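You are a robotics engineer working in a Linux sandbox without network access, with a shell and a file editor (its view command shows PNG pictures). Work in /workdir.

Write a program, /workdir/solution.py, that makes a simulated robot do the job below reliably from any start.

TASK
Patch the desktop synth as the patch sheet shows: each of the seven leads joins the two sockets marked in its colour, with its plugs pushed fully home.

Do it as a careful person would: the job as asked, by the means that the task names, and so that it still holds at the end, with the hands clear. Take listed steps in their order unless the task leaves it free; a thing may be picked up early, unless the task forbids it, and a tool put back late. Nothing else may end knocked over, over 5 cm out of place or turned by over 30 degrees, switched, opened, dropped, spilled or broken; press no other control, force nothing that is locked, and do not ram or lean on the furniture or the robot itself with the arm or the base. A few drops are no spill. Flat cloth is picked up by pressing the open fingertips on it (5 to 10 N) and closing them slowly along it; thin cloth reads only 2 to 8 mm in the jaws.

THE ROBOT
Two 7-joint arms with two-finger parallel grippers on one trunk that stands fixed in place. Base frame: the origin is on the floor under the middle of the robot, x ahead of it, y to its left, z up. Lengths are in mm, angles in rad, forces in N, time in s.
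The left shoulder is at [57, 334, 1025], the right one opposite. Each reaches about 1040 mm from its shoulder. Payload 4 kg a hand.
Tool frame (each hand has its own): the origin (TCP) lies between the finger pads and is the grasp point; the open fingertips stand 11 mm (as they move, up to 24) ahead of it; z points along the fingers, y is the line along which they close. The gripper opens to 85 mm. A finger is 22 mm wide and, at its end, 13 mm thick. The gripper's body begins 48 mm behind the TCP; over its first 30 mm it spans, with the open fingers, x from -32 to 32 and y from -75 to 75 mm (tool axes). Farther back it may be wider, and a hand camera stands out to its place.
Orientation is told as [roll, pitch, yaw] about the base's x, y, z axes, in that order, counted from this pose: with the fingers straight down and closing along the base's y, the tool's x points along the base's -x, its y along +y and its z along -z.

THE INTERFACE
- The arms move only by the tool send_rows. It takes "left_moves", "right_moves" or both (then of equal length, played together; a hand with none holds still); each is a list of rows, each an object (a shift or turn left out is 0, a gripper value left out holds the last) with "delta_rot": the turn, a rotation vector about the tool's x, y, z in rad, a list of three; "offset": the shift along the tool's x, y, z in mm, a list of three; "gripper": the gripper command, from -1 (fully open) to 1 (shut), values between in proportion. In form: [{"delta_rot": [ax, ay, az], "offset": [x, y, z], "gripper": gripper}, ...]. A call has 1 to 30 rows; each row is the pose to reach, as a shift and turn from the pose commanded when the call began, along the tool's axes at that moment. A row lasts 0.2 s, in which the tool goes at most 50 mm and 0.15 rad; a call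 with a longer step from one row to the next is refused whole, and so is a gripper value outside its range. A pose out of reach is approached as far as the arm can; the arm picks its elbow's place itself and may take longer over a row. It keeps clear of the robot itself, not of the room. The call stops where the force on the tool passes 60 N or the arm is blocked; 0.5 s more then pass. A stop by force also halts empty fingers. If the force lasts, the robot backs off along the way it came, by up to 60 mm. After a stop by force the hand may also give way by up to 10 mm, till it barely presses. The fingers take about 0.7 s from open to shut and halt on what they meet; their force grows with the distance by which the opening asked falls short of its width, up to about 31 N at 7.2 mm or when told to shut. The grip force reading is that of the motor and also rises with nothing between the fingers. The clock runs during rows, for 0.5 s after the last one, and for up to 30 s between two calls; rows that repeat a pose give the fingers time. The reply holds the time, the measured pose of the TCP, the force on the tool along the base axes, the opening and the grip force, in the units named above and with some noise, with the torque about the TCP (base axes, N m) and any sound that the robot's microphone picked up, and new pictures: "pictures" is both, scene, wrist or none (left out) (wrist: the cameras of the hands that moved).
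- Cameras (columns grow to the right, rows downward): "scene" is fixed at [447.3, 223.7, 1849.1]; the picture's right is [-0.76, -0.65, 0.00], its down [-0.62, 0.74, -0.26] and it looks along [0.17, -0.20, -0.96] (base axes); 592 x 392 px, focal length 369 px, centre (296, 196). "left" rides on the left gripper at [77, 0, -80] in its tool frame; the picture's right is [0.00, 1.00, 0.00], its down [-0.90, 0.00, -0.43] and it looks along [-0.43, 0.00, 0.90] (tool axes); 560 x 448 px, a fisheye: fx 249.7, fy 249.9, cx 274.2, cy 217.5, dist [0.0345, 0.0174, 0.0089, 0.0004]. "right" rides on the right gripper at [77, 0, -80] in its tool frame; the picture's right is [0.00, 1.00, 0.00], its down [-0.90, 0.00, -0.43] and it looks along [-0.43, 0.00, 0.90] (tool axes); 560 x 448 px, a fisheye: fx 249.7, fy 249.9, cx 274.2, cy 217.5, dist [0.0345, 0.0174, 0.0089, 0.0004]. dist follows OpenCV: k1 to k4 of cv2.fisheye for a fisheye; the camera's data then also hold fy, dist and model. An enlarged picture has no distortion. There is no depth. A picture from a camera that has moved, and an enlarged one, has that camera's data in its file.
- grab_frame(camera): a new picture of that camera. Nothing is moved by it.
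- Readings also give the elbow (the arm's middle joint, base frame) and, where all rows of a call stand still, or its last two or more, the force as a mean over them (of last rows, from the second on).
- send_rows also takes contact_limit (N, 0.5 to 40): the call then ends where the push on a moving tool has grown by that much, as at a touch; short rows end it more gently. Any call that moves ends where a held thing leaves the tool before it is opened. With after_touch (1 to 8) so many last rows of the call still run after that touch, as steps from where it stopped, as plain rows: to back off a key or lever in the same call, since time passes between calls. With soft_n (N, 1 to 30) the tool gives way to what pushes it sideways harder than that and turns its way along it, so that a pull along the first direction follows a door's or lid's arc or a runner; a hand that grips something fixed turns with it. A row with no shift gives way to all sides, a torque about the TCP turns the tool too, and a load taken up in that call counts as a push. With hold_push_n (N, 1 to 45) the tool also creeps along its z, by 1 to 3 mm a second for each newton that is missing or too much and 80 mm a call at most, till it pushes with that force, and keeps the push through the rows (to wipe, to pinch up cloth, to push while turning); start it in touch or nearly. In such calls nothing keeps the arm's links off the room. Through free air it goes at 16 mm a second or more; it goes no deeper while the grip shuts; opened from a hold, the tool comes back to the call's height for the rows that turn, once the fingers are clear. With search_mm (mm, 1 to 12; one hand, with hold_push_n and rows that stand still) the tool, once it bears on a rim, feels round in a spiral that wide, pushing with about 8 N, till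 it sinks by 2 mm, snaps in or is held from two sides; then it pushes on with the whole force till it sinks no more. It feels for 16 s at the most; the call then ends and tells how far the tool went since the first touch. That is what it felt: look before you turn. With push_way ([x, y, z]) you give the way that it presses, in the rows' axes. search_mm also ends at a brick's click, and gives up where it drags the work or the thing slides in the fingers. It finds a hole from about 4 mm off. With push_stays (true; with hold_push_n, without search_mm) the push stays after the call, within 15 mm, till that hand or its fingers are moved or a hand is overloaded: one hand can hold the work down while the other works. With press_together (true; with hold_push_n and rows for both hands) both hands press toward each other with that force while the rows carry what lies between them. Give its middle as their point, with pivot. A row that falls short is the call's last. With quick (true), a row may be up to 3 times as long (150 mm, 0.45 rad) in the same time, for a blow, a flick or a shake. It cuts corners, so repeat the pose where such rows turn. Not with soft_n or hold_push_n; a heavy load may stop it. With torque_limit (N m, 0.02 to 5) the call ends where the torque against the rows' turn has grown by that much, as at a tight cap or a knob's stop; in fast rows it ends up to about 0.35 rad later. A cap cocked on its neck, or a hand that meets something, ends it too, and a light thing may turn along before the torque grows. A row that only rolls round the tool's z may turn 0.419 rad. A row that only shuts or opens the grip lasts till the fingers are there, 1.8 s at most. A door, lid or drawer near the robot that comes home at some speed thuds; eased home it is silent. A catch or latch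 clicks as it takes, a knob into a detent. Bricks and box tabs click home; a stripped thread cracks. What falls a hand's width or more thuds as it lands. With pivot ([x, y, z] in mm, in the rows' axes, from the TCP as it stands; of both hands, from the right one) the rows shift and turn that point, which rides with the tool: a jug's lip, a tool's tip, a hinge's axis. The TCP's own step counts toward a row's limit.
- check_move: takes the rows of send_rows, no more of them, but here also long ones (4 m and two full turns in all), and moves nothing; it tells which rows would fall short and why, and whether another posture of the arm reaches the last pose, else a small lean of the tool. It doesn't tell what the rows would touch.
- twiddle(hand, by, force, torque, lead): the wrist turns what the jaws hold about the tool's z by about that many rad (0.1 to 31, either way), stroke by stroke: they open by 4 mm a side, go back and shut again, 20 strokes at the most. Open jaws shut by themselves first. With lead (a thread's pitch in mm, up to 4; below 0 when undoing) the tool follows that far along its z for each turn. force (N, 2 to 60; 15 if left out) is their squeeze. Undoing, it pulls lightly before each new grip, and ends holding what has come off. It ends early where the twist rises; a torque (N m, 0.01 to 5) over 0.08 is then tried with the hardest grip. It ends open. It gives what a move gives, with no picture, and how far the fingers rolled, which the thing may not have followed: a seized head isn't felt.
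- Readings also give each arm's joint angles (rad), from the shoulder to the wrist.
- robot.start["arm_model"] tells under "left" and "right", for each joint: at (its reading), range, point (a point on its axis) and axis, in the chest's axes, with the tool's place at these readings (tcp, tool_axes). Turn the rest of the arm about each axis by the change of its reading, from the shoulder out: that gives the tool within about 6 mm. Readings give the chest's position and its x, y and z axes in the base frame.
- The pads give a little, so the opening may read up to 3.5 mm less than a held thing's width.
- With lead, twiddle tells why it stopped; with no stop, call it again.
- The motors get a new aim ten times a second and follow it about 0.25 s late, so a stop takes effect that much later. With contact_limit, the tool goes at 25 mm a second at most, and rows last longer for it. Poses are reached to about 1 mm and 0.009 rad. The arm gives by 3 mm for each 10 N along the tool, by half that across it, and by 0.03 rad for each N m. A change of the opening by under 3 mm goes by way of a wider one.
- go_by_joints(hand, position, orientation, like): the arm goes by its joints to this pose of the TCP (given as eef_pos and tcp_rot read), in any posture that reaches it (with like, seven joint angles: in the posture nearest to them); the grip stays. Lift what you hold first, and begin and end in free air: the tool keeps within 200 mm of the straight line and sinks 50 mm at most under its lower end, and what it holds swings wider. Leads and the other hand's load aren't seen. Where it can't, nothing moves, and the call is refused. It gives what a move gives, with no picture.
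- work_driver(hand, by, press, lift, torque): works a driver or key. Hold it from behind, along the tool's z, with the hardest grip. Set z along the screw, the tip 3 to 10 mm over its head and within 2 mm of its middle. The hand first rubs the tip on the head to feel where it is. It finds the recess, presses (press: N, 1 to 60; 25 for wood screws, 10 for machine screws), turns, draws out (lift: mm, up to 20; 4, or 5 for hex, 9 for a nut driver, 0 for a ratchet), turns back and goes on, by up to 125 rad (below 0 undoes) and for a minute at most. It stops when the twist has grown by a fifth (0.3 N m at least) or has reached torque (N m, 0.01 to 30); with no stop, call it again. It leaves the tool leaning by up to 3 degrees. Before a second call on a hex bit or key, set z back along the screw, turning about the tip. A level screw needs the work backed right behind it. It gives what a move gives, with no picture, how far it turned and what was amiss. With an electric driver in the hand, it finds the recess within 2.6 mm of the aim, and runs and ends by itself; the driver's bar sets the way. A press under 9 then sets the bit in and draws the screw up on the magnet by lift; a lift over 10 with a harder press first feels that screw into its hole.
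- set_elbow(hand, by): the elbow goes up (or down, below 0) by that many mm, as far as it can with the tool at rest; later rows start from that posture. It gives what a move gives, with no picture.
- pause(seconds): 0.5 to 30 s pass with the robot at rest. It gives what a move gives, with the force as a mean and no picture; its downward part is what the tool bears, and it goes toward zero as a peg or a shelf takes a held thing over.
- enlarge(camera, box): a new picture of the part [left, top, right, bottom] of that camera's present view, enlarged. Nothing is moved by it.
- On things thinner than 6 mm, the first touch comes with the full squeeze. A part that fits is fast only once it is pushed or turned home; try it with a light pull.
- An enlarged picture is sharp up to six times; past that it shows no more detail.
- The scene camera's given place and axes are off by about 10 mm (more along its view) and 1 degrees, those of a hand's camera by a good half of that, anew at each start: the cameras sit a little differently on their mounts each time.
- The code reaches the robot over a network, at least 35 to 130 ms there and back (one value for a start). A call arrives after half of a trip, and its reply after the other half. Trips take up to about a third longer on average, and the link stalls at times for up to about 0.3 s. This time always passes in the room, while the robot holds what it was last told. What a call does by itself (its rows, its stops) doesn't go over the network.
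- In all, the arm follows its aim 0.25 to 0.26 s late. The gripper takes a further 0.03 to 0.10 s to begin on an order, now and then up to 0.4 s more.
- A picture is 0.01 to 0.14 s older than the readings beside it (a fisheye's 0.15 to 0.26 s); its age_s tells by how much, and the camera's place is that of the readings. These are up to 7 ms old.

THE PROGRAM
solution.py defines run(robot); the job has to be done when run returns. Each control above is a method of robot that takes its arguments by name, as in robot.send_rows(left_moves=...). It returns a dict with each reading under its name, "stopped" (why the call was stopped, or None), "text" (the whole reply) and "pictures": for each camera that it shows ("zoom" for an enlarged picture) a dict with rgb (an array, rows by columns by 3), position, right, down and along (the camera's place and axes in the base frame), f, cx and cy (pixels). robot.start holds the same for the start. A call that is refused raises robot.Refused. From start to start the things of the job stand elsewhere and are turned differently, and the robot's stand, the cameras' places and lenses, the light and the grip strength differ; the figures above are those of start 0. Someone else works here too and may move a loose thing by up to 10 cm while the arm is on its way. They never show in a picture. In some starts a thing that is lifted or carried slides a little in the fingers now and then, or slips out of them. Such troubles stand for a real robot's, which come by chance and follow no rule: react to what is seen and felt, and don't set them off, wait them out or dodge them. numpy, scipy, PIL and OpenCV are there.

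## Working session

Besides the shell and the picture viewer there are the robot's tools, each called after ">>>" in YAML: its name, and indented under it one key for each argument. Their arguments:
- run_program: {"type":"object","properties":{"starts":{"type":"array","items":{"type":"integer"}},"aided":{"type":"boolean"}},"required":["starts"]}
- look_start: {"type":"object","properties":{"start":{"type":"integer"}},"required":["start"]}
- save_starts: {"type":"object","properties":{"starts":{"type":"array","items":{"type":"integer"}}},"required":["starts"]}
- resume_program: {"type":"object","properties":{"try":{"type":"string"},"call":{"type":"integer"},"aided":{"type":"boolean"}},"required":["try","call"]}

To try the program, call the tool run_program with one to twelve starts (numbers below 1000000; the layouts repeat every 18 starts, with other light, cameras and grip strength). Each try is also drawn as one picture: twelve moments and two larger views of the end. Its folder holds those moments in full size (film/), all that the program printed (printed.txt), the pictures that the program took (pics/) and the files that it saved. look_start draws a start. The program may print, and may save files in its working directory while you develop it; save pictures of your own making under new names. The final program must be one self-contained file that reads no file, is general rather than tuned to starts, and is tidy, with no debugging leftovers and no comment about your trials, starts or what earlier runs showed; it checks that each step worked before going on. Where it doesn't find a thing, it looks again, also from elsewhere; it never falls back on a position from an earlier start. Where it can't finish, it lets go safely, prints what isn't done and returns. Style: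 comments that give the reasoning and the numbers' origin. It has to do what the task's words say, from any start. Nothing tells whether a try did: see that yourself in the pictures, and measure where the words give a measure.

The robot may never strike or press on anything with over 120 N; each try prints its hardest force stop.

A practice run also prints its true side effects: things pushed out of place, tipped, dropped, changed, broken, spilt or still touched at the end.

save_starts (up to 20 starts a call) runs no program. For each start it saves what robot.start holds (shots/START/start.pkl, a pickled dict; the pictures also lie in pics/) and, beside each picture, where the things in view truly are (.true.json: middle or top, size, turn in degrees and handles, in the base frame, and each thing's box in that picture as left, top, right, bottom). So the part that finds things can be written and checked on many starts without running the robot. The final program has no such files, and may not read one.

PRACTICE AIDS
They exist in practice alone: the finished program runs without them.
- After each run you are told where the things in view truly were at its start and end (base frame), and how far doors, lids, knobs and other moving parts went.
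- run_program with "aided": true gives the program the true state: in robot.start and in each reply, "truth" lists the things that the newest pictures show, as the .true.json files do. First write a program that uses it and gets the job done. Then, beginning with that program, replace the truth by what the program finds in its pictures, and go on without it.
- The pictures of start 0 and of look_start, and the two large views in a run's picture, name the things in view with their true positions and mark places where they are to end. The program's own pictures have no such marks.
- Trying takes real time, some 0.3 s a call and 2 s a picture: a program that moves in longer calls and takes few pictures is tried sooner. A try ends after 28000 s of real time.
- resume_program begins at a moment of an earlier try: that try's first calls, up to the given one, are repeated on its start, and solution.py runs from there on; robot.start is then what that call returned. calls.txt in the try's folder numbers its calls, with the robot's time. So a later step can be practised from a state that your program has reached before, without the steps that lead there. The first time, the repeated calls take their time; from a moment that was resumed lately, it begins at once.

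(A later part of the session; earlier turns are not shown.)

>>> run_program:
  starts: [301,337,373,319,317,321,316,314]
  aided: true

```text
start 301: the program ran to its end; ended at 382 s after 218 calls; force stops 0; side effects: synth yellow lead b is still touched; picture: runs/026_start301/film.png
truly, at the start (base frame, mm): red synth lead middle [676.0, 163.0, 743.0]; red synth plug middle [576.0, 157.0, 747.0], turned -119.0 degrees; red synth plug middle [583.0, 201.0, 747.0], turned 94.0 degrees; yellow synth lead middle [603.0, -248.0, 754.0]; yellow synth plug middle [576.0, -195.0, 747.0], turned 104.0 degrees; yellow synth plug middle [620.0, -192.0, 747.0], turned 54.0 degrees; white synth lead middle [817.0, -449.0, 743.0]; white synth plug middle [722.0, -480.0, 747.0], turned -119.0 degrees; white synth plug middle [717.0, -436.0, 747.0], turned 135.0 degrees; green synth lead middle [649.0, -318.0, 745.0]; green synth plug middle [576.0, -301.0, 747.0], turned -97.0 degrees; green synth plug middle [575.0, -257.0, 747.0], turned 92.0 degrees; blue synth lead middle [786.0, 298.0, 743.0]; blue synth plug middle [701.0, 245.0, 747.0], turned -91.0 degrees; blue synth plug middle [687.0, 286.0, 747.0], turned 127.0 degrees; orange synth lead middle [696.0, -499.0, 743.0]
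truly, at the end (base frame, mm): red synth lead middle [676.0, 163.0, 743.0]; red synth plug middle [576.0, 157.0, 747.0], turned -119.0 degrees; red synth plug middle [583.0, 201.0, 747.0], turned 94.0 degrees; yellow synth lead middle [672.0, -270.0, 812.0]; yellow synth plug middle [643.0, -233.0, 748.0], turned 144.0 degrees; yellow synth plug middle [700.0, -210.0, 806.0], turned 36.0 degrees; white synth lead middle [817.0, -449.0, 743.0]; white synth plug middle [722.0, -480.0, 747.0], turned -119.0 degrees; white synth plug middle [717.0, -436.0, 747.0], turned 135.0 degrees; green synth lead middle [644.0, -317.0, 744.0]; green synth plug middle [575.0, -297.0, 747.0], turned -104.0 degrees; green synth plug middle [565.0, -259.0, 747.0], turned 93.0 degrees; blue synth lead middle [786.0, 298.0, 743.0]; blue synth plug middle [701.0, 245.0, 747.0], turned -91.0 degrees; blue synth plug middle [687.0, 286.0, 747.0], turned 127.0 degrees; orange synth lead middle [696.0, -499.0, 743.0]
open ['red', 'yellow', 'white', 'green', 'blue', 'orange', 'purple'] troubles 2 sim 381.5

start 337: the program ran to its end; ended at 401 s after 222 calls; force stops 0; side effects: synth yellow lead b is still touched; picture: runs/026_start337/film.png
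truly, at the start (base frame, mm): red synth lead middle [676.0, 163.0, 743.0]; red synth plug middle [576.0, 157.0, 747.0], turned -119.0 degrees; red synth plug middle [583.0, 201.0, 747.0], turned 94.0 degrees; yellow synth lead middle [603.0, -248.0, 754.0]; yellow synth plug middle [576.0, -195.0, 747.0], turned 104.0 degrees; yellow synth plug middle [620.0, -192.0, 747.0], turned 54.0 degrees; white synth lead middle [817.0, -449.0, 743.0]; white synth plug middle [722.0, -480.0, 747.0], turned -119.0 degrees; white synth plug middle [717.0, -436.0, 747.0], turned 135.0 degrees; green synth lead middle [649.0, -318.0, 745.0]; green synth plug middle [576.0, -301.0, 747.0], turned -97.0 degrees; green synth plug middle [575.0, -257.0, 747.0], turned 92.0 degrees; blue synth lead middle [786.0, 298.0, 743.0]; blue synth plug middle [701.0, 245.0, 747.0], turned -91.0 degrees; blue synth plug middle [687.0, 286.0, 747.0], turned 127.0 degrees; orange synth lead middle [696.0, -499.0, 743.0]
truly, at the end (base frame, mm): red synth lead middle [676.0, 163.0, 743.0]; red synth plug middle [576.0, 157.0, 747.0], turned -119.0 degrees; red synth plug middle [583.0, 201.0, 747.0], turned 94.0 degrees; yellow synth lead middle [675.0, -298.0, 835.0]; yellow synth plug middle [594.0, -319.0, 748.0], turned 30.0 degrees; yellow synth plug middle [699.0, -223.0, 834.0], turned -4.0 degrees; white synth lead middle [817.0, -449.0, 743.0]; white synth plug middle [722.0, -480.0, 747.0], turned -119.0 degrees; white synth plug middle [717.0, -436.0, 747.0], turned 135.0 degrees; green synth lead middle [641.0, -326.0, 744.0]; green synth plug middle [584.0, -289.0, 747.0], turned -125.0 degrees; green synth plug middle [564.0, -270.0, 747.0], turned 100.0 degrees; blue synth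 lead middle [786.0, 298.0, 743.0]; blue synth plug middle [701.0, 245.0, 747.0], turned -91.0 degrees; blue synth plug middle [687.0, 286.0, 747.0], turned 127.0 degrees; orange synth lead middle [696.0, -499.0, 743.0]
open ['red', 'yellow', 'white', 'green', 'blue', 'orange', 'purple'] troubles 2 sim 401.3

start 373: the program ran to its end; ended at 393 s after 235 calls; force stops 0; side effects: synth yellow lead a is still touched; synth yellow lead b is still touched; synth yellow lead is still touched; picture: runs/026_start373/film.png
truly, at the start (base frame, mm): red synth lead middle [676.0, 163.0, 743.0]; red synth plug middle [576.0, 157.0, 747.0], turned -119.0 degrees; red synth plug middle [583.0, 201.0, 747.0], turned 94.0 degrees; yellow synth lead middle [603.0, -248.0, 754.0]; yellow synth plug middle [576.0, -195.0, 747.0], turned 104.0 degrees; yellow synth plug middle [620.0, -192.0, 747.0], turned 54.0 degrees; white synth lead middle [817.0, -449.0, 743.0]; white synth plug middle [722.0, -480.0, 747.0], turned -119.0 degrees; white synth plug middle [717.0, -436.0, 747.0], turned 135.0 degrees; green synth lead middle [649.0, -318.0, 745.0]; green synth plug middle [576.0, -301.0, 747.0], turned -97.0 degrees; green synth plug middle [575.0, -257.0, 747.0], turned 92.0 degrees; blue synth lead middle [786.0, 298.0, 743.0]; blue synth plug middle [701.0, 245.0, 747.0], turned -91.0 degrees; blue synth plug middle [687.0, 286.0, 747.0], turned 127.0 degrees; orange synth lead middle [696.0, -499.0, 743.0]
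truly, at the end (base frame, mm): red synth lead middle [676.0, 163.0, 743.0]; red synth plug middle [576.0, 157.0, 747.0], turned -119.0 degrees; red synth plug middle [583.0, 201.0, 747.0], turned 94.0 degrees; yellow synth lead middle [593.0, -284.0, 969.0]; yellow synth plug middle [483.0, -338.0, 1020.0], turned 60.0 degrees; yellow synth plug middle [677.0, -234.0, 842.0], turned 41.0 degrees; white synth lead middle [817.0, -449.0, 743.0]; white synth plug middle [722.0, -480.0, 747.0], turned -119.0 degrees; white synth plug middle [717.0, -436.0, 747.0], turned 135.0 degrees; green synth lead middle [624.0, -322.0, 744.0]; green synth plug middle [559.0, -303.0, 747.0], turned 162.0 degrees; green synth plug middle [535.0, -291.0, 747.0], turned 111.0 degrees; blue synth lead middle [786.0, 298.0, 743.0]; blue synth plug middle [701.0, 245.0, 747.0], turned -91.0 degrees; blue synth plug middle [687.0, 286.0, 747.0], turned 127.0 degrees; orange synth lead middle [696.0, -499.0, 743.0]
open ['red', 'yellow', 'white', 'green', 'blue', 'orange', 'purple'] troubles 3 sim 393.0

start 319: the program ran to its end; ended at 315 s after 175 calls; force stops 0; side effects: synth yellow lead b is still touched; picture: runs/026_start319/film.png
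truly, at the start (base frame, mm): red synth lead middle [676.0, 163.0, 743.0]; red synth plug middle [576.0, 157.0, 747.0], turned -119.0 degrees; red synth plug middle [583.0, 201.0, 747.0], turned 94.0 degrees; yellow synth lead middle [603.0, -248.0, 754.0]; yellow synth plug middle [576.0, -195.0, 747.0], turned 104.0 degrees; yellow synth plug middle [620.0, -192.0, 747.0], turned 54.0 degrees; white synth lead middle [817.0, -449.0, 743.0]; white synth plug middle [722.0, -480.0, 747.0], turned -119.0 degrees; white synth plug middle [717.0, -436.0, 747.0], turned 135.0 degrees; green synth lead middle [649.0, -318.0, 745.0]; green synth plug middle [576.0, -301.0, 747.0], turned -97.0 degrees; green synth plug middle [575.0, -257.0, 747.0], turned 92.0 degrees; blue synth lead middle [786.0, 298.0, 743.0]; blue synth plug middle [701.0, 245.0, 747.0], turned -91.0 degrees; blue synth plug middle [687.0, 286.0, 747.0], turned 127.0 degrees; orange synth lead middle [696.0, -499.0, 743.0]
truly, at the end (base frame, mm): red synth lead middle [676.0, 163.0, 743.0]; red synth plug middle [576.0, 157.0, 747.0], turned -119.0 degrees; red synth plug middle [583.0, 201.0, 747.0], turned 94.0 degrees; yellow synth lead middle [656.0, -273.0, 820.0]; yellow synth plug middle [548.0, -279.0, 747.0], turned -116.0 degrees; yellow synth plug middle [701.0, -210.0, 806.0], turned 37.0 degrees; white synth lead middle [817.0, -449.0, 743.0]; white synth plug middle [722.0, -480.0, 747.0], turned -119.0 degrees; white synth plug middle [717.0, -436.0, 747.0], turned 135.0 degrees; green synth lead middle [646.0, -322.0, 745.0]; green synth plug middle [575.0, -309.0, 747.0], turned 142.0 degrees; green synth plug middle [567.0, -263.0, 747.0], turned 97.0 degrees; blue synth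 lead middle [786.0, 298.0, 743.0]; blue synth plug middle [701.0, 245.0, 747.0], turned -91.0 degrees; blue synth plug middle [687.0, 286.0, 747.0], turned 127.0 degrees; orange synth lead middle [696.0, -499.0, 743.0]
open ['red', 'yellow', 'white', 'green', 'blue', 'orange', 'purple'] troubles 0 sim 314.8

start 317: the program ran to its end; ended at 654 s after 415 calls; force stops 0; side effects: none; picture: runs/026_start317/film.png
truly, at the start (base frame, mm): red synth lead middle [688.0, 308.0, 743.0]; red synth plug middle [588.0, 303.0, 747.0], turned -120.0 degrees; red synth plug middle [596.0, 347.0, 747.0], turned 94.0 degrees; yellow synth lead middle [585.0, 22.0, 743.0]; yellow synth plug middle [555.0, 118.0, 747.0], turned 169.0 degrees; yellow synth plug middle [599.0, 122.0, 747.0], turned 63.0 degrees; white synth lead middle [751.0, -298.0, 743.0]; white synth plug middle [662.0, -344.0, 747.0], turned -97.0 degrees; white synth plug middle [651.0, -301.0, 747.0], turned 143.0 degrees; green synth lead middle [736.0, -230.0, 743.0]; green synth plug middle [640.0, -258.0, 747.0], turned -109.0 degrees; green synth plug middle [637.0, -214.0, 747.0], turned 132.0 degrees; blue synth lead middle [807.0, 446.0, 743.0]; blue synth plug middle [719.0, 399.0, 747.0], turned -95.0 degrees; blue synth plug middle [708.0, 441.0, 747.0], turned 123.0 degrees; orange synth lead middle [689.0, -391.0, 743.0]
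truly, at the end (base frame, mm): red synth lead middle [688.0, 308.0, 743.0]; red synth plug middle [588.0, 303.0, 747.0], turned -120.0 degrees; red synth plug middle [596.0, 347.0, 747.0], turned 94.0 degrees; yellow synth lead middle [653.0, 104.0, 842.0]; yellow synth plug middle [600.0, 105.0, 754.0], turned -177.0 degrees; yellow synth plug middle [666.0, 19.0, 803.0], turned 124.0 degrees; white synth lead middle [751.0, -298.0, 743.0]; white synth plug middle [662.0, -344.0, 747.0], turned -97.0 degrees; white synth plug middle [651.0, -301.0, 747.0], turned 143.0 degrees; green synth lead middle [736.0, -230.0, 743.0]; green synth plug middle [640.0, -258.0, 747.0], turned -109.0 degrees; green synth plug middle [637.0, -214.0, 747.0], turned 132.0 degrees; blue synth lead middle [807.0, 446.0, 743.0]; blue synth plug middle [719.0, 399.0, 747.0], turned -95.0 degrees; blue synth plug middle [708.0, 441.0, 747.0], turned 123.0 degrees; orange synth lead middle [689.0, -391.0, 743.0]
open ['red', 'yellow', 'white', 'green', 'blue', 'orange', 'purple'] troubles 0 sim 653.5

start 321: the program ran to its end; ended at 644 s after 414 calls; force stops 0; side effects: synth yellow lead a is still touched; picture: runs/026_start321/film.png
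truly, at the start (base frame, mm): red synth lead middle [809.0, 391.0, 743.0]; red synth plug middle [722.0, 342.0, 747.0], turned -91.0 degrees; red synth plug middle [710.0, 383.0, 747.0], turned 114.0 degrees; yellow synth lead middle [572.0, 42.0, 743.0]; yellow synth plug middle [555.0, 140.0, 747.0], turned 162.0 degrees; yellow synth plug middle [599.0, 138.0, 747.0], turned 56.0 degrees; white synth lead middle [692.0, -253.0, 743.0]; white synth plug middle [598.0, -289.0, 747.0], turned -104.0 degrees; white synth plug middle [592.0, -245.0, 747.0], turned 136.0 degrees; green synth lead middle [683.0, -174.0, 743.0]; green synth plug middle [587.0, -202.0, 747.0], turned -108.0 degrees; green synth plug middle [584.0, -159.0, 747.0], turned 132.0 degrees; blue synth lead middle [670.0, 412.0, 743.0]; blue synth plug middle [573.0, 386.0, 747.0], turned -112.0 degrees; blue synth plug middle [572.0, 430.0, 747.0], turned 109.0 degrees; orange synth lead middle [728.0, -358.0, 743.0]
truly, at the end (base frame, mm): red synth lead middle [810.0, 392.0, 743.0]; red synth plug middle [720.0, 357.0, 747.0], turned -87.0 degrees; red synth plug middle [710.0, 383.0, 747.0], turned 116.0 degrees; yellow synth lead middle [555.0, 221.0, 946.0]; yellow synth plug middle [474.0, 301.0, 1029.0], turned -123.0 degrees; yellow synth plug middle [603.0, 163.0, 804.0], turned 106.0 degrees; white synth lead middle [692.0, -253.0, 743.0]; white synth plug middle [598.0, -289.0, 747.0], turned -104.0 degrees; white synth plug middle [592.0, -245.0, 747.0], turned 136.0 degrees; green synth lead middle [683.0, -174.0, 743.0]; green synth plug middle [587.0, -202.0, 747.0], turned -108.0 degrees; green synth plug middle [584.0, -159.0, 747.0], turned 132.0 degrees; blue synth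 lead middle [670.0, 412.0, 743.0]; blue synth plug middle [573.0, 386.0, 747.0], turned -112.0 degrees; blue synth plug middle [572.0, 430.0, 747.0], turned 109.0 degrees; orange synth lead middle [728.0, -358.0, 743.0]
open ['red', 'yellow', 'white', 'green', 'blue', 'orange', 'purple'] troubles 0 sim 643.9

start 316: the program ran to its end; ended at 622 s after 407 calls; force stops 0; side effects: synth yellow lead a is still touched; picture: runs/026_start316/film.png
truly, at the start (base frame, mm): red synth lead middle [835.0, 269.0, 743.0]; red synth plug middle [739.0, 240.0, 747.0], turned -95.0 degrees; red synth plug middle [736.0, 283.0, 747.0], turned 108.0 degrees; yellow synth lead middle [543.0, -78.0, 743.0]; yellow synth plug middle [562.0, 20.0, 747.0], turned 141.0 degrees; yellow synth plug middle [602.0, 3.0, 747.0], turned 35.0 degrees; white synth lead middle [731.0, -394.0, 743.0]; white synth plug middle [631.0, -399.0, 747.0], turned -122.0 degrees; white synth plug middle [639.0, -355.0, 747.0], turned 118.0 degrees; green synth lead middle [663.0, -255.0, 744.0]; green synth plug middle [574.0, -229.0, 747.0], turned -121.0 degrees; green synth plug middle [587.0, -187.0, 747.0], turned 80.0 degrees; blue synth lead middle [743.0, 360.0, 743.0]; blue synth plug middle [648.0, 390.0, 747.0], turned -140.0 degrees; blue synth plug middle [670.0, 428.0, 747.0], turned 78.0 degrees; orange synth lead middle [764.0, -477.0, 743.0]
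truly, at the end (base frame, mm): red synth lead middle [833.0, 273.0, 743.0]; red synth plug middle [738.0, 273.0, 748.0], turned -117.0 degrees; red synth plug middle [735.0, 288.0, 747.0], turned -89.0 degrees; yellow synth lead middle [549.0, 167.0, 946.0]; yellow synth plug middle [473.0, 252.0, 1029.0], turned -130.0 degrees; yellow synth plug middle [596.0, 107.0, 804.0], turned 103.0 degrees; white synth lead middle [731.0, -394.0, 743.0]; white synth plug middle [631.0, -399.0, 747.0], turned -122.0 degrees; white synth plug middle [639.0, -355.0, 747.0], turned 118.0 degrees; green synth lead middle [639.0, -223.0, 743.0]; green synth plug middle [547.0, -226.0, 747.0], turned -126.0 degrees; green synth plug middle [545.0, -185.0, 747.0], turned 96.0 degrees; blue synth lead middle [743.0, 360.0, 743.0]; blue synth plug middle [648.0, 390.0, 747.0], turned -140.0 degrees; blue synth plug middle [670.0, 428.0, 747.0], turned 78.0 degrees; orange synth lead middle [764.0, -477.0, 743.0]
open ['red', 'yellow', 'white', 'green', 'blue', 'orange', 'purple'] troubles 0 sim 621.5

start 314: the program ran to its end; ended at 646 s after 424 calls; force stops 0; side effects: none; picture: runs/026_start314/film.png
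truly, at the start (base frame, mm): red synth lead middle [748.0, 287.0, 743.0]; red synth plug middle [652.0, 260.0, 747.0], turned -107.0 degrees; red synth plug middle [650.0, 304.0, 747.0], turned 106.0 degrees; yellow synth lead middle [559.0, -24.0, 743.0]; yellow synth plug middle [556.0, 76.0, 747.0], turned 154.0 degrees; yellow synth plug middle [599.0, 68.0, 747.0], turned 48.0 degrees; white synth lead middle [689.0, -353.0, 745.0]; white synth plug middle [598.0, -395.0, 747.0], turned 103.0 degrees; white synth plug middle [589.0, -358.0, 747.0], turned 97.0 degrees; green synth lead middle [665.0, -322.0, 743.0]; green synth plug middle [566.0, -303.0, 747.0], turned -121.0 degrees; green synth plug middle [584.0, -263.0, 747.0], turned 85.0 degrees; blue synth lead middle [777.0, 442.0, 743.0]; blue synth plug middle [689.0, 395.0, 747.0], turned -95.0 degrees; blue synth plug middle [677.0, 438.0, 747.0], turned 123.0 degrees; orange synth lead middle [771.0, -476.0, 743.0]
truly, at the end (base frame, mm): red synth lead middle [748.0, 287.0, 743.0]; red synth plug middle [652.0, 260.0, 747.0], turned -107.0 degrees; red synth plug middle [650.0, 304.0, 747.0], turned 106.0 degrees; yellow synth lead middle [589.0, 51.0, 829.0]; yellow synth plug middle [561.0, 148.0, 748.0], turned -21.0 degrees; yellow synth plug middle [657.0, -2.0, 803.0], turned 128.0 degrees; white synth lead middle [689.0, -353.0, 745.0]; white synth plug middle [598.0, -395.0, 747.0], turned 103.0 degrees; white synth plug middle [589.0, -358.0, 747.0], turned 97.0 degrees; green synth lead middle [665.0, -322.0, 743.0]; green synth plug middle [566.0, -303.0, 747.0], turned -121.0 degrees; green synth plug middle [584.0, -263.0, 747.0], turned 85.0 degrees; blue synth lead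 middle [777.0, 442.0, 743.0]; blue synth plug middle [689.0, 395.0, 747.0], turned -95.0 degrees; blue synth plug middle [677.0, 438.0, 747.0], turned 123.0 degrees; orange synth lead middle [771.0, -476.0, 743.0]
open ['red', 'yellow', 'white', 'green', 'blue', 'orange', 'purple'] troubles 0 sim 646.3
```

```bash
cd /workdir && cat dev/p7_hand.py
```

```text
# --------------------------------------------------------------------------- taking leads

# The closed pads reach from 14 mm behind the TCP to 23.5 mm ahead of it and are 22 mm wide.
PAD_CORNER = np.array([11.0, 0.0, 23.5])
PAD_AT = np.array([0.0, 0.0, 15.0])        # where an upright plug's axis crosses the pads
PAD_ON = -28.0                             # that place on the plug: the fingertips end 15 mm above the socket
PICK_HEIGHT = 25.0                         # TCP over the desk: the fingertips stay 1.5 mm clear of it
BARREL_WIDTHS = (12.0, 15.3)               # readings with nothing but a barrel in the jaws
EMPTY = 1.0                                # jaws that read less hold nothing: a cable reads 2.6 mm or more
SHUT_TIME = 0.8                            # s that jaws take to shut once their plug has slipped out
HANG_HEIGHT = 170.0                        # shoulder of a dangling plug over the desk: the fingers that
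#                                            take it stay above the loops of the leads that are plugged in
HANG_HEADING = {"left": -75.0, "right": 75.0}     # a hand that dangles a lead points its tail across the desk
CARRY_HEIGHT = 110.0                       # shoulder over the sockets: the pin passes over the other plugs
LANE = -103.0                              # the free strip in front of the synth, from the grid's middle
# Looks for a dangling plug, as (mm above its usual place, the TCP's place from there: back, aside and up,
# mm searched around it). A cable that is twisted into a loop hangs shorter.
LOOKOUTS = ((0, 55, 125, 175, 55), (90, 55, 125, 175, 65), (0, 85, 115, 190, 75),
            (140, 70, 135, 150, 65), (0, 70, 105, 120, 90), (70, 85, 115, 190, 75))


class Handler(Survey):
    """Plugs lie with their pins toward the robot, and no grasp on the desk holds them so that they can
    be stood upright over the synth. So one hand lifts a lead, the other takes the plug that dangles,
    and the first lets go and takes its own plug anew as it dangles."""

    def __init__(self, robot):
        super().__init__(robot)
        self.held = {}                     # hand: its plug in the tool frame; the score is the trust in that hold
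        self.tried = []                    # places where a grasp on the desk has been tried

    # ---- what the hands hold

    def has_barrel(self, h):
        return BARREL_WIDTHS[0] < self.opening(h) < BARREL_WIDTHS[1]

    def close_on(self, h, plug):
        self.grip(h, 0)
        if not self.has_barrel(h):
            raise Trouble(f"the {h} jaws closed to {self.opening(h)} mm, not on a barrel")
        p, R = self.poses[h]
        local = plug.moved(R.T, -R.T @ p)
        self.held[h] = Plug(local.at * [1, 0, 1], local.way * [1, 0, 1], 1.0)     # the pads centre it

    def let_go(self, h, opening):
        self.grip(h, opening)
        self.held.pop(h, None)

    def check_holds(self, colour):
        """The opening tells whether a plug has slid on to its thin end or out of the jaws."""
        for h in list(self.held):
            if not EMPTY < self.opening(h) < 25:
                log('LOST', h)
                self.lying[colour] = [Plug(np.r_[self.poses[h][0][:2], self.room.desk], UP)]
                del self.held[h]
            elif not self.has_barrel(h):
                self.held[h].score = 0.0

    def pitch(self, h):
        """Degrees between the fingers and the held plug; 90 or -90 as picked from the desk."""
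        return np.degrees(np.arctan2(*self.held[h].way[[0, 2]]))

    def well_held(self, h):
        """At a usable angle, with 10 mm of barrel between the pads and the fingertips behind the collar."""
        if h not in self.held or not self.held[h].score:
            return False
        plug = self.held[h]
        gripped = np.all(abs(plug.point(np.arange(BARREL, COLLAR))) < PAD_CORNER + [0, 5, 0], 1).sum()
        return 24 < self.pitch(h) < 54 and gripped >= 10 and (PAD_CORNER - plug.at) @ plug.way < COLLAR

    def plug_in_hand(self, h):
        p, R = self.poses[h]
        return self.held[h].moved(R, p)

    def holding(self, h, at, heading, tilt=0.0):
        """The pose that puts the held plug's shoulder at `at`, upright or with its tail tilted ahead."""
        R = tool_axes(self.pitch(h) - tilt, heading)
        return at - R @ self.held[h].at, R

    def in_lane(self, y, height):
        x0, y0, _, yaw = self.room.synth
        return np.array([x0 + LANE - np.clip(y - y0, -190, 190) * np.tan(yaw), y, self.room.desk + height])

    def back_off(self, h, distance):
        p, R = self.poses[h]
        self.shift(h, p - distance * R[:, 2], speed=70)

    # ---- picking a lead up

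    def tries_near(self, plug, reach):
        return sum(np.linalg.norm((place - plug.point(MIDDLE))[:2]) < reach for place in self.tried)

    def landing(self, view, plug, tries):
        """(cost, opening, TCP on coming down, TCP of the grasp) that sets the fingers, 22 by 13 mm at their
        ends, beside a plug with the least of other things under or between them. If another plug lies against
        it, or after failed `tries`, they come down beyond its end and plough their way in; but never toward
        the robot, where they could push the lead off the desk."""
        aside, taken = np.cross(UP, plug.way), sum(colour_map(view, colour) for colour in COLOURS)
        s, t = np.meshgrid(np.arange(-12, 12.5), np.arange(-32, 32.5))
        spots, under = {}, {}              # under a finger a cable counts 2, a barrel 8, the pale floor nothing
        for along in (0, 5, -5, 10, 65, -45):
            spots[along] = np.r_[plug.point(MIDDLE + along)[:2], self.room.desk + PICK_HEIGHT]
            places = plug.point(MIDDLE + along + s) + t[..., None] * aside - 2 * UP
            under[along] = view.sample(taken, places) * (places[..., 0] > self.room.front + 45) / 40
        ends = [along for along in (65, -45)
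                if self.room.distance(spots[along] + 15 * UP) > 38 and np.sign(along) * plug.way[0] < 0.3]
        options = []
        for along, left, right in itertools.product((0, 5, -5, 10), (18, 14, 11), (18, 14, 11)):
            swept = (abs(t) > 9) & (t < left + 14.5) & (t > -right - 14.5)     # left, right: from the axis to each pad
            crowd, off = under[along][swept].sum(), (left - right) / 2 * aside
            for entry in [along] + ends:
                cost = crowd + 2 * tries if entry == along else 2.5 + 0.15 * crowd + under[entry][swept].sum()
                cost += abs(along) / 100 + ((18 - left) ** 2 + (18 - right) ** 2) / 400
                options.append((cost, left + right, spots[entry] + off, spots[along] + off))
        return min(options, key=lambda option: option[0])

    def pick_axes(self, plug, roll):
        return tool_axes(0, np.degrees(np.arctan2(-plug.way[1], -plug.way[0])), roll)

    def best_grasp(self, view, plugs):
        options = []
        for plug, h, roll in itertools.product(plugs, HANDS, (0, 180)):
            (crowding, _, _, p), R = self.landing(view, plug, 0), self.pick_axes(plug, roll)
            cost, q = self.posture(h, p + 120 * UP, R, other=(), stay=0.01)
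            if cost < UNFIT:
                low = self.arms[h].track(q[None], p, R)[-1]
                twist = 1 + plug.way @ level(np.radians(HANG_HEADING[h]))      # the turn that is still to come
                parts = (cost, self.burden(h, low, (), hand_gap=-12)[0], crowding,
                         3 * (1 - plug.score), roll / 400, 0.3 * twist ** 2,
                         max(0, -SIDE[h] * (p[1] - self.room.synth[1])) / 150,
                         3 * self.tries_near(plug, 10))
                log('   grasp', P3(p), h, roll, P3(parts, 2))
                options.append((sum(parts), len(options), h, plug, p, roll, q))
        if not options or min(options)[0] >= UNFIT:
            raise Trouble("no plug of the lead can be grasped where it lies")
        return min(options)[2:]

    def see_lying(self, colour):
        """A fresh look at a lead on the desk; if it is not where it was last seen, the desk is searched."""
        y0 = self.room.synth[1]
        spots = [("right", 600, y0 - 100), ("left", 600, y0 + 130), ("left", 670, y0 + 380),
                 ("right", 670, max(y0 - 350, self.room.walls[0] + 190)), ("left", 700, y0 + 620)]
        last = self.lying[colour][0].at[1] if self.lying.get(colour) else y0
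        spots.sort(key=lambda spot: abs(spot[2] - last))
        for spot in [None] + spots:
            if spot:
                self.lying[colour] = []
                self.scan(*spot, [colour])
            if self.lying.get(colour):
                middle = np.mean([plug.point(-30) for plug in self.lying[colour]], axis=0)
                h = "left" if middle[1] > y0 - 20 else "right"
                self.rest(OTHER[h])
                self.open_wide(h)
                aim = np.maximum(middle, [-np.inf, self.room.walls[0] + 130, -np.inf])     # room for the wrist
                if self.view_from(h, aim, 300, (5, 15), (20, 35, 50), above=0.25):
                    view = self.look(h, corners(middle, 115, 115, 0))
                    self.lying[colour] = self.plugs_on_desk(view, colour)
                    if self.lying[colour]:
                        return view
        raise Trouble(f"the {colour} lead was not found")

    def see_again(self, view, colour, chosen):
        """The chosen plug in a close-up. Only its direction is searched, so it is found even across another."""
        middle, ways = chosen.point(MIDDLE), [way for way in LEVEL_WAYS if way @ chosen.way > 0.93]
        for plug in find_plugs(view, colour, middle, UP, ways, lambda at: np.linalg.norm(at - middle, axis=1) < 15):
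            if plug.score > 0.5 and np.linalg.norm(plug.point(MIDDLE) - middle) < 13:
                return plug
        raise Trouble(f"the {colour} plug is no longer where it was")

    def pick(self, colour):
        """Take one plug from the desk, from straight above, and lift it."""
        view = self.see_lying(colour)
        h, chosen, p, roll, q = self.best_grasp(view, self.lying[colour])
        tries = self.tries_near(chosen, 40)
        self.tried.append(chosen.point(MIDDLE))
        self.rest(OTHER[h])
        self.grip(h, 40)
        self.jump(h, p + 120 * UP, self.pick_axes(chosen, roll), q)
        self.wait(SETTLE_TIME)
        view = self.look(h, corners(chosen.point(-15), 75, 75, 0))
        plug = self.see_again(view, colour, chosen)
        (_, opening, entry, p), R = self.landing(view, plug, tries), self.pick_axes(plug, roll)
        log('  landing', opening, P3(entry - plug.point(MIDDLE)), P3(p - plug.point(MIDDLE)), round(float(_), 2))
        self.grip(h, opening)
        self.place(h, entry + 22 * UP, R)
        try:
            self.shift(h, entry, R, contact_limit=8)
            if self.poses[h][0][2] > p[2] + 5:
                raise Trouble(f"the {h} fingers met something beside the {colour} plug")
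            if np.linalg.norm(p - entry) > 0:
                self.shift(h, p, R, contact_limit=6)
            self.close_on(h, plug)
        except Trouble:
            self.grip(h, 48)
            self.thread({h: (self.poses[h][0] + 120 * UP, R)})
            raise
        self.thread({h: (p + 120 * UP, R)})

    # ---- from hand to hand

    def lean_pose(self, h, p, lean, heading):
        """A pose with the held plug's tail toward the heading, whichever way round it was picked."""
        return p, tool_axes(lean, heading, 180 * (self.pitch(h) < 0))

    # The cable leaves the held plug's tail and droops. How far out and how far down
    # the free plug then hangs was measured in pictures.

    def lift_pose(self, h, y):
        """A pose, with the wrist clear of the wall, in which the lead hangs just free of the desk at y."""
        heading = HANG_HEADING[h]
        return self.lean_pose(h, self.in_lane(y, 350) - 78 * level(np.radians(heading)), 10, heading)

    def hang_pose(self, h):
        """The pose from which the free plug dangles over the lane, in front of the robot's middle."""
        heading = HANG_HEADING[h]
        spot = self.in_lane(0, HANG_HEIGHT) - 89 * level(np.radians(heading))
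        if abs(self.pitch(h)) > 65:
            return self.lean_pose(h, spot + 250 * UP, 30, heading)
        return self.holding(h, spot + 195 * UP, heading, tilt=25)

    def over_synth(self, h):
        x, y, _ = self.room.to_synth(self.plug_in_hand(h).at)
        return x > SYNTH_BOX[0] - 10 and abs(y) < SYNTH_BOX[2] + 10

    def swing_to(self, h, p, R):
        """Straight, if the elbow allows it: that keeps a hanging lead the calmest."""
        if self.swivel_for(h, (p, R)) < 12:
            self.travel({h: (p, R)}, speed=100)
        else:
            self.jump(h, p, R)

    def bring_to_lane(self, h):
        """Raise the lead till it hangs free before it is carried along the desk."""
        here, R = self.poses[h]
        stop = np.clip(here[1] - SIDE[h] * 40, self.room.walls[0] + 240, 520)
        if self.over_synth(h):
            self.thread({h: (np.r_[here[:2] - 70 * R[:2, 2], self.room.desk + 340], R)})
            self.thread({h: self.hang_pose(h)})
            return
        if SIDE[h] * stop > 40 and here[2] < self.room.desk + 180:
            self.swing_to(h, *self.lift_pose(h, stop))
        self.swing_to(h, *self.hang_pose(h))

    def fit_hanging(self, view, plug, plane):
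        """One picture hardly tells the lean toward the camera, so the `plane` in which a picture
        from the side showed the plug is used too."""
        fit = fit_plug(view, plug, lambda at, way: (way - plug.way)[:2] / 0.2)
        if plane is None:
            return fit
        start = unit(np.cross(plane, across(view.at, fit.at, fit.way)[0]))
        start *= -np.sign(start[2])
        return fit_plug(view, fit.pointed(start), lambda at, way: np.r_[(way - start)[:2] / 0.1, way @ plane / 0.008])

    def see_hanging(self, h, colour, guess, margin, plane=None):
        """The dangling plug and the line of sight to it. A kink in its cable may tilt it by 45 degrees."""
        if self.opening(OTHER[h]) < EMPTY:
            raise Trouble(f"the lead has slipped out of the {OTHER[h]} hand")
        view = self.look(h, guess.box(margin))
        origin, held = guess.point(MIDDLE), self.plug_in_hand(OTHER[h]).point(MIDDLE)
        normal = unit((origin - view.at) * [1, 1, 0])

        def allowed(places, reach=2.2 * margin + 20):
            return ((np.linalg.norm(places - origin, axis=-1) < reach)
                    & (np.linalg.norm(np.cross(unit(places - view.at), held - view.at), axis=-1) > 25))

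        fits, ranks = [], []
        for tilt in (0, 30, -30):
            down = turn(np.radians(tilt) * np.cross(normal, UP)) @ -UP
            ways = [turn(angle * normal) @ down for angle in np.radians(np.arange(-36, 37, 12))]
            found = find_plugs(view, colour, origin, normal, ways, allowed, np.linspace(-1, 1, 7) * 1.3 * margin)[:3]
            if guess.score and not tilt:   # where the colour is drowned by the background, the edges still show
                found.append(Plug(guess.at, guess.way, 0.55))
            for plug in found:
                fit = self.fit_hanging(view, plug, plane)
                log('   cand', tilt, P3(fit.point(PAD_ON)), P3(fit.way), round(float(plug.score), 2), round(float(fit.score), 2))
                if plug.score + fit.score > 1.15 and allowed(fit.point(MIDDLE), 1.5 * margin + 25):
                    match = pattern_scores(view, colour, fit.point([MIDDLE]), fit.way[None])[0]
                    fits.append(fit)
                    ranks.append(fit.score + 0.5 * match - abs(tilt) / 400)
            if max(ranks, default=0) > 1.1:
                break
        if max(ranks, default=0) < 0.9:
            return None, None
        fit = fits[np.argmax(ranks)]
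        log('  hanging', h, P3(fit.point(PAD_ON)), P3(fit.way), round(float(fit.score), 2), round(float(max(ranks)), 2), truth(self, colour))
        return fit, unit(fit.point(PAD_ON) - view.at)

    def watch_hanging(self, h, colour, lean, attempt):
        """Watch from above and from the outer side, with the wood behind the plug, till it hangs still."""
        higher, back, aside, above, margin = LOOKOUTS[attempt % len(LOOKOUTS)]
        guess = Plug(self.in_lane(0, HANG_HEIGHT + higher), -UP)
        heading = self.heading(h, guess.at, 22)
        self.jump(h, guess.point(PAD_ON) + turn(np.radians(heading) * UP) @ [-back, SIDE[h] * aside, above],
                  tool_axes(lean, heading))
        last = None
        for pause in (1.0, 0.7, 1.2, 1.7, 2.2, 2.7, 3.2):
            self.wait(pause)
            plug, sight = self.see_hanging(h, colour, last or guess, 30 if last else margin)
            if not plug and not last:
                return None, None
            if plug and last:
                plane = unit(np.cross(sight, plug.way))
                if abs((plug.point([TIP, RELIEF]) - last.point([TIP, RELIEF])) @ plane).max() < 1.5:
                    return plug, plane
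            last = plug
        raise Trouble(f"the dangling {colour} plug does not keep still")

    def see_settled(self, h, colour, plug, plane, tolerance):
        """The dangling plug, once it is where it was expected or has come to rest elsewhere."""
        last = plug
        for pause in (0, 1.3, 1.7, 2.1, 2.5, 2.9):
            if pause:
                self.wait(pause)
            seen, sight = self.see_hanging(h, colour, last, 25, plane)
            if seen:                       # its distance is too rough a measure to tell whether it swings
                if (np.linalg.norm(seen.point(PAD_ON) - plug.point(PAD_ON)) < tolerance
                        or pause and np.linalg.norm(np.cross(seen.point(PAD_ON) - last.point(PAD_ON), sight)) < 1.7):
                    return seen, sight
                last = seen
            elif pause and last is plug:
                return None, None
        raise Trouble(f"the dangling {colour} plug does not keep still")

    def grasp_axes(self, plug, lean, heading):
        """The cable keeps some of its bend. Where that bows toward the hand, the pin points ahead,
        and the hand has to lean farther or its body would push the cable away."""
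        ahead = level(np.radians(heading))
        bow = np.degrees(np.arcsin(np.clip(plug.way @ ahead, -0.2, 0.2)))
        slant = np.arcsin(plug.way @ np.cross(UP, ahead))      # the pads set it straight from up to 0.15 rad
        roll = turn((slant - np.clip(slant, -0.15, 0.15)) * ahead)
        return roll @ tool_axes(min(lean + max(0.4 * bow, 0), 48) + bow, heading)

    def grasp_heading(self, h, plug, lean, preferred):
        """A plug that hangs far askew is taken from a side from which it is seen to lean sideways."""
        options = []
        for rank, inward in enumerate((preferred, 38, 8, 54, -8, 70)):
            heading = self.heading(h, self.in_lane(0, 0), inward)
            R = self.grasp_axes(plug, lean, heading)
            cost = self.posture(h, plug.point(PAD_ON) - R @ PAD_AT, R)[0]
            log('   heading', inward, round(float(plug.way @ level(np.radians(heading))), 2), round(cost, 1)) if abs(plug.way[2]) < 0.94 or not rank else 0
            bow = abs(plug.way @ level(np.radians(heading)))
            options.append((max(bow, 0.35) + 0.02 * rank + 0.004 * cost, heading))
        return min(options)[1]

    def draw_near(self, h, plug, lean, heading):
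        p = plug.point(PAD_ON) - 90 * level(np.radians(heading)) + 95 * UP
        if np.linalg.norm(p - self.poses[h][0]) > 15:
            self.travel({h: (p, tool_axes(lean, heading))}, opening=56)

    def take(self, h, colour, lean, inward, plug, plane):
        """Grasp the dangling plug with leaning fingers, the camera below them. They come in along
        their own line, so that they do not brush the cable."""
        self.draw_near(h, plug, lean, self.heading(h, self.in_lane(0, 0), min(inward, 22)))
        seen, sight = self.see_settled(h, colour, plug, plane, 7)
        # This picture and the one from the side give the distance five times better than the plug's
        # size in it does, unless the line of sight grazes the plane.
        miss = (plug.point(PAD_ON) - seen.point(PAD_ON)) @ plane if seen else np.inf
        if abs(miss) > 8:
            raise Trouble(f"two pictures of the dangling {colour} plug disagree")
        log('  stereo', round(miss, 1), round(sight @ plane, 2))
        plug = seen.moved(np.eye(3), miss * (sight @ plane) / ((sight @ plane) ** 2 + 0.2 ** 2) * sight)
        heading = self.grasp_heading(h, plug, lean, inward)
        self.draw_near(h, plug, lean, heading)
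        ahead = level(np.radians(heading))
        plane = unit(np.cross(plug.way, np.cross(UP, ahead)))
        for more in (0, 5, 10):
            R = self.grasp_axes(plug, lean + more, heading)
            self.travel({h: (plug.point(PAD_ON) - R @ PAD_AT, R)}, speed=70)
            # From between the fingers the plug looks about 2 mm farther off than it is.
            expected = plug.moved(np.eye(3), 2 * ahead)
            seen, _ = self.see_settled(h, colour, expected, plane, 3.5)
            moved = seen.point(PAD_ON) - expected.point(PAD_ON) if seen else np.zeros(3)
            log('  moved', P3(moved @ turn(np.radians(heading) * UP)), 'bow', round(float(plug.way @ ahead), 2))
            if abs(moved[2]) > max(4.5, abs(moved @ ahead)):   # it has slid in the other hand
                plug = plug.moved(np.eye(3), moved[2] * UP)
            elif abs(moved @ ahead) < 7:
                return self.close_on(h, plug.moved(np.eye(3), moved * (np.linalg.norm(moved) > 3.5)))
            else:
                self.back_off(h, 30)
        raise Trouble(f"the dangling {colour} plug moves away from the {h} hand")

    def take_dangling(self, colour, leans, attempt):
        (holder,) = self.held
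        h = OTHER[holder]
        if np.linalg.norm(self.poses[holder][0] - self.hang_pose(holder)[0]) > 30:
            self.rest(h)
            self.bring_to_lane(holder)
        self.open_wide(h)
        for k in range(len(LOOKOUTS)):
            plug, plane = self.watch_hanging(h, colour, leans[h], attempt + k)
            if plug:
                break
        else:
            self.check_holds(colour)
            self.put_down(colour)
            raise Trouble(f"no {colour} plug was seen dangling")
        try:
            self.take(h, colour, leans[h], (22, 38, 8)[attempt % 3], plug, plane)
            self.straighten(h)
        except Trouble:
            self.let_go(h, 56)
            self.back_off(h, 70)
            raise
        if not self.well_held(h):          # it is kept: each further hand-over turns the lead by a quarter
            raise Trouble(f"the {colour} plug hung too far askew to be held well")

    def straighten(self, h):
        """A plug that hung high is drawn down to its usual place: that undoes a loop in its cable."""
        way = self.in_lane(0, HANG_HEIGHT + 10) - self.plug_in_hand(h).at
        goal = self.poses[h][0] + way
        for limit in (6, 10, 14):          # a weak grip slides from 20 N on
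            if way[2] > -35 or not self.shift(h, goal, contact_limit=limit)["stopped"]:
                break
            log('STRETCH', limit, P3(self.poses[h][0] - goal))
            self.shift(h, self.poses[h][0] - 15 * unit(way))

    def carry(self, y, height=30):
        """Both hands, each with a plug, side by side over the lane."""
        goals = {h: self.holding(h, self.in_lane(y + SIDE[h] * 62, PANEL_HEIGHT + CARRY_HEIGHT + height),
                                 self.heading(h, self.in_lane(y, 0), 22)) for h in HANDS}
        (self.thread if any(map(self.over_synth, HANDS)) else self.travel)(goals)

    def release_to_dangle(self, hands):
        """Of these hands the one with the worst hold lets go. It first brings its plug to where that will hang
        from the other hand, so that it swings little; but jaws that hold only the cable leave no length for that."""
        h = max(hands, key=lambda h: (not self.has_barrel(h), abs(self.pitch(h))))
        keeper = OTHER[h]
        if any(map(self.over_synth, HANDS)):
            self.carry(np.mean([self.poses[k][0][1] for k in HANDS]), 100)
        if all(map(self.has_barrel, HANDS)):
            heading = self.heading(h, self.in_lane(0, 0), 25)
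            p, R = self.lean_pose(h, self.in_lane(0, HANG_HEIGHT + 45) - 15 * level(np.radians(heading)), 35, heading)
            goals = {h: (p - 18 * R[:, 2], R), keeper: self.hang_pose(keeper)}
        else:
            p, R = self.poses[keeper]
            goals = {keeper: (np.r_[p[:2], max(p[2], self.room.desk + 290)], R)}
        for k in goals:
            self.swivel_for(k, goals[k])
        if self.glide(goals, contact_limit=8)["stopped"]:
            self.wait(SHUT_TIME)
        if self.opening(keeper) < EMPTY:
            raise Trouble(f"the lead has slipped out of the {keeper} hand")
        self.let_go(h, 85)
        self.back_off(h, 60)

    def bring_aside(self, h, colour):
        """Carry a lead to over the desk beside the synth, or in front of it if one plug is in."""
        self.rest(OTHER[h])
        if colour in self.seated.values():
            here, R = self.poses[h]
            self.thread({h: (self.in_lane(here[1], here[2] - self.room.desk), R)})
        else:
            self.bring_to_lane(h)
            p, R = self.lift_pose(h, max(self.room.synth[1] + SIDE[h] * 290, self.room.walls[0] + 240))
            self.swing_to(h, p, R)
            self.travel({h: (np.array([p[0] + 140, p[1], self.room.desk + 100]), R)}, speed=80)

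    def put_down(self, colour):
        """Lay down the lead that is in the hands; if they cannot carry it aside, where they are."""
        try:
            if len(self.held) == 2:
                self.release_to_dangle(HANDS)
            for h in self.held:
                self.bring_aside(h, colour)
        except self.mishaps as trouble:
            print(f"The {colour} lead is put down where it is: {trouble}")
        for h in list(self.held):
            low = np.r_[self.poses[h][0][:2], self.room.desk + PICK_HEIGHT + 3]
            self.shift(h, low, contact_limit=4)
            self.lying[colour] = [Plug(low, UP)]
            self.let_go(h, 40)
            self.shift(h, self.poses[h][0] - 120 * self.poses[h][1][:, 2], contact_limit=6)
```

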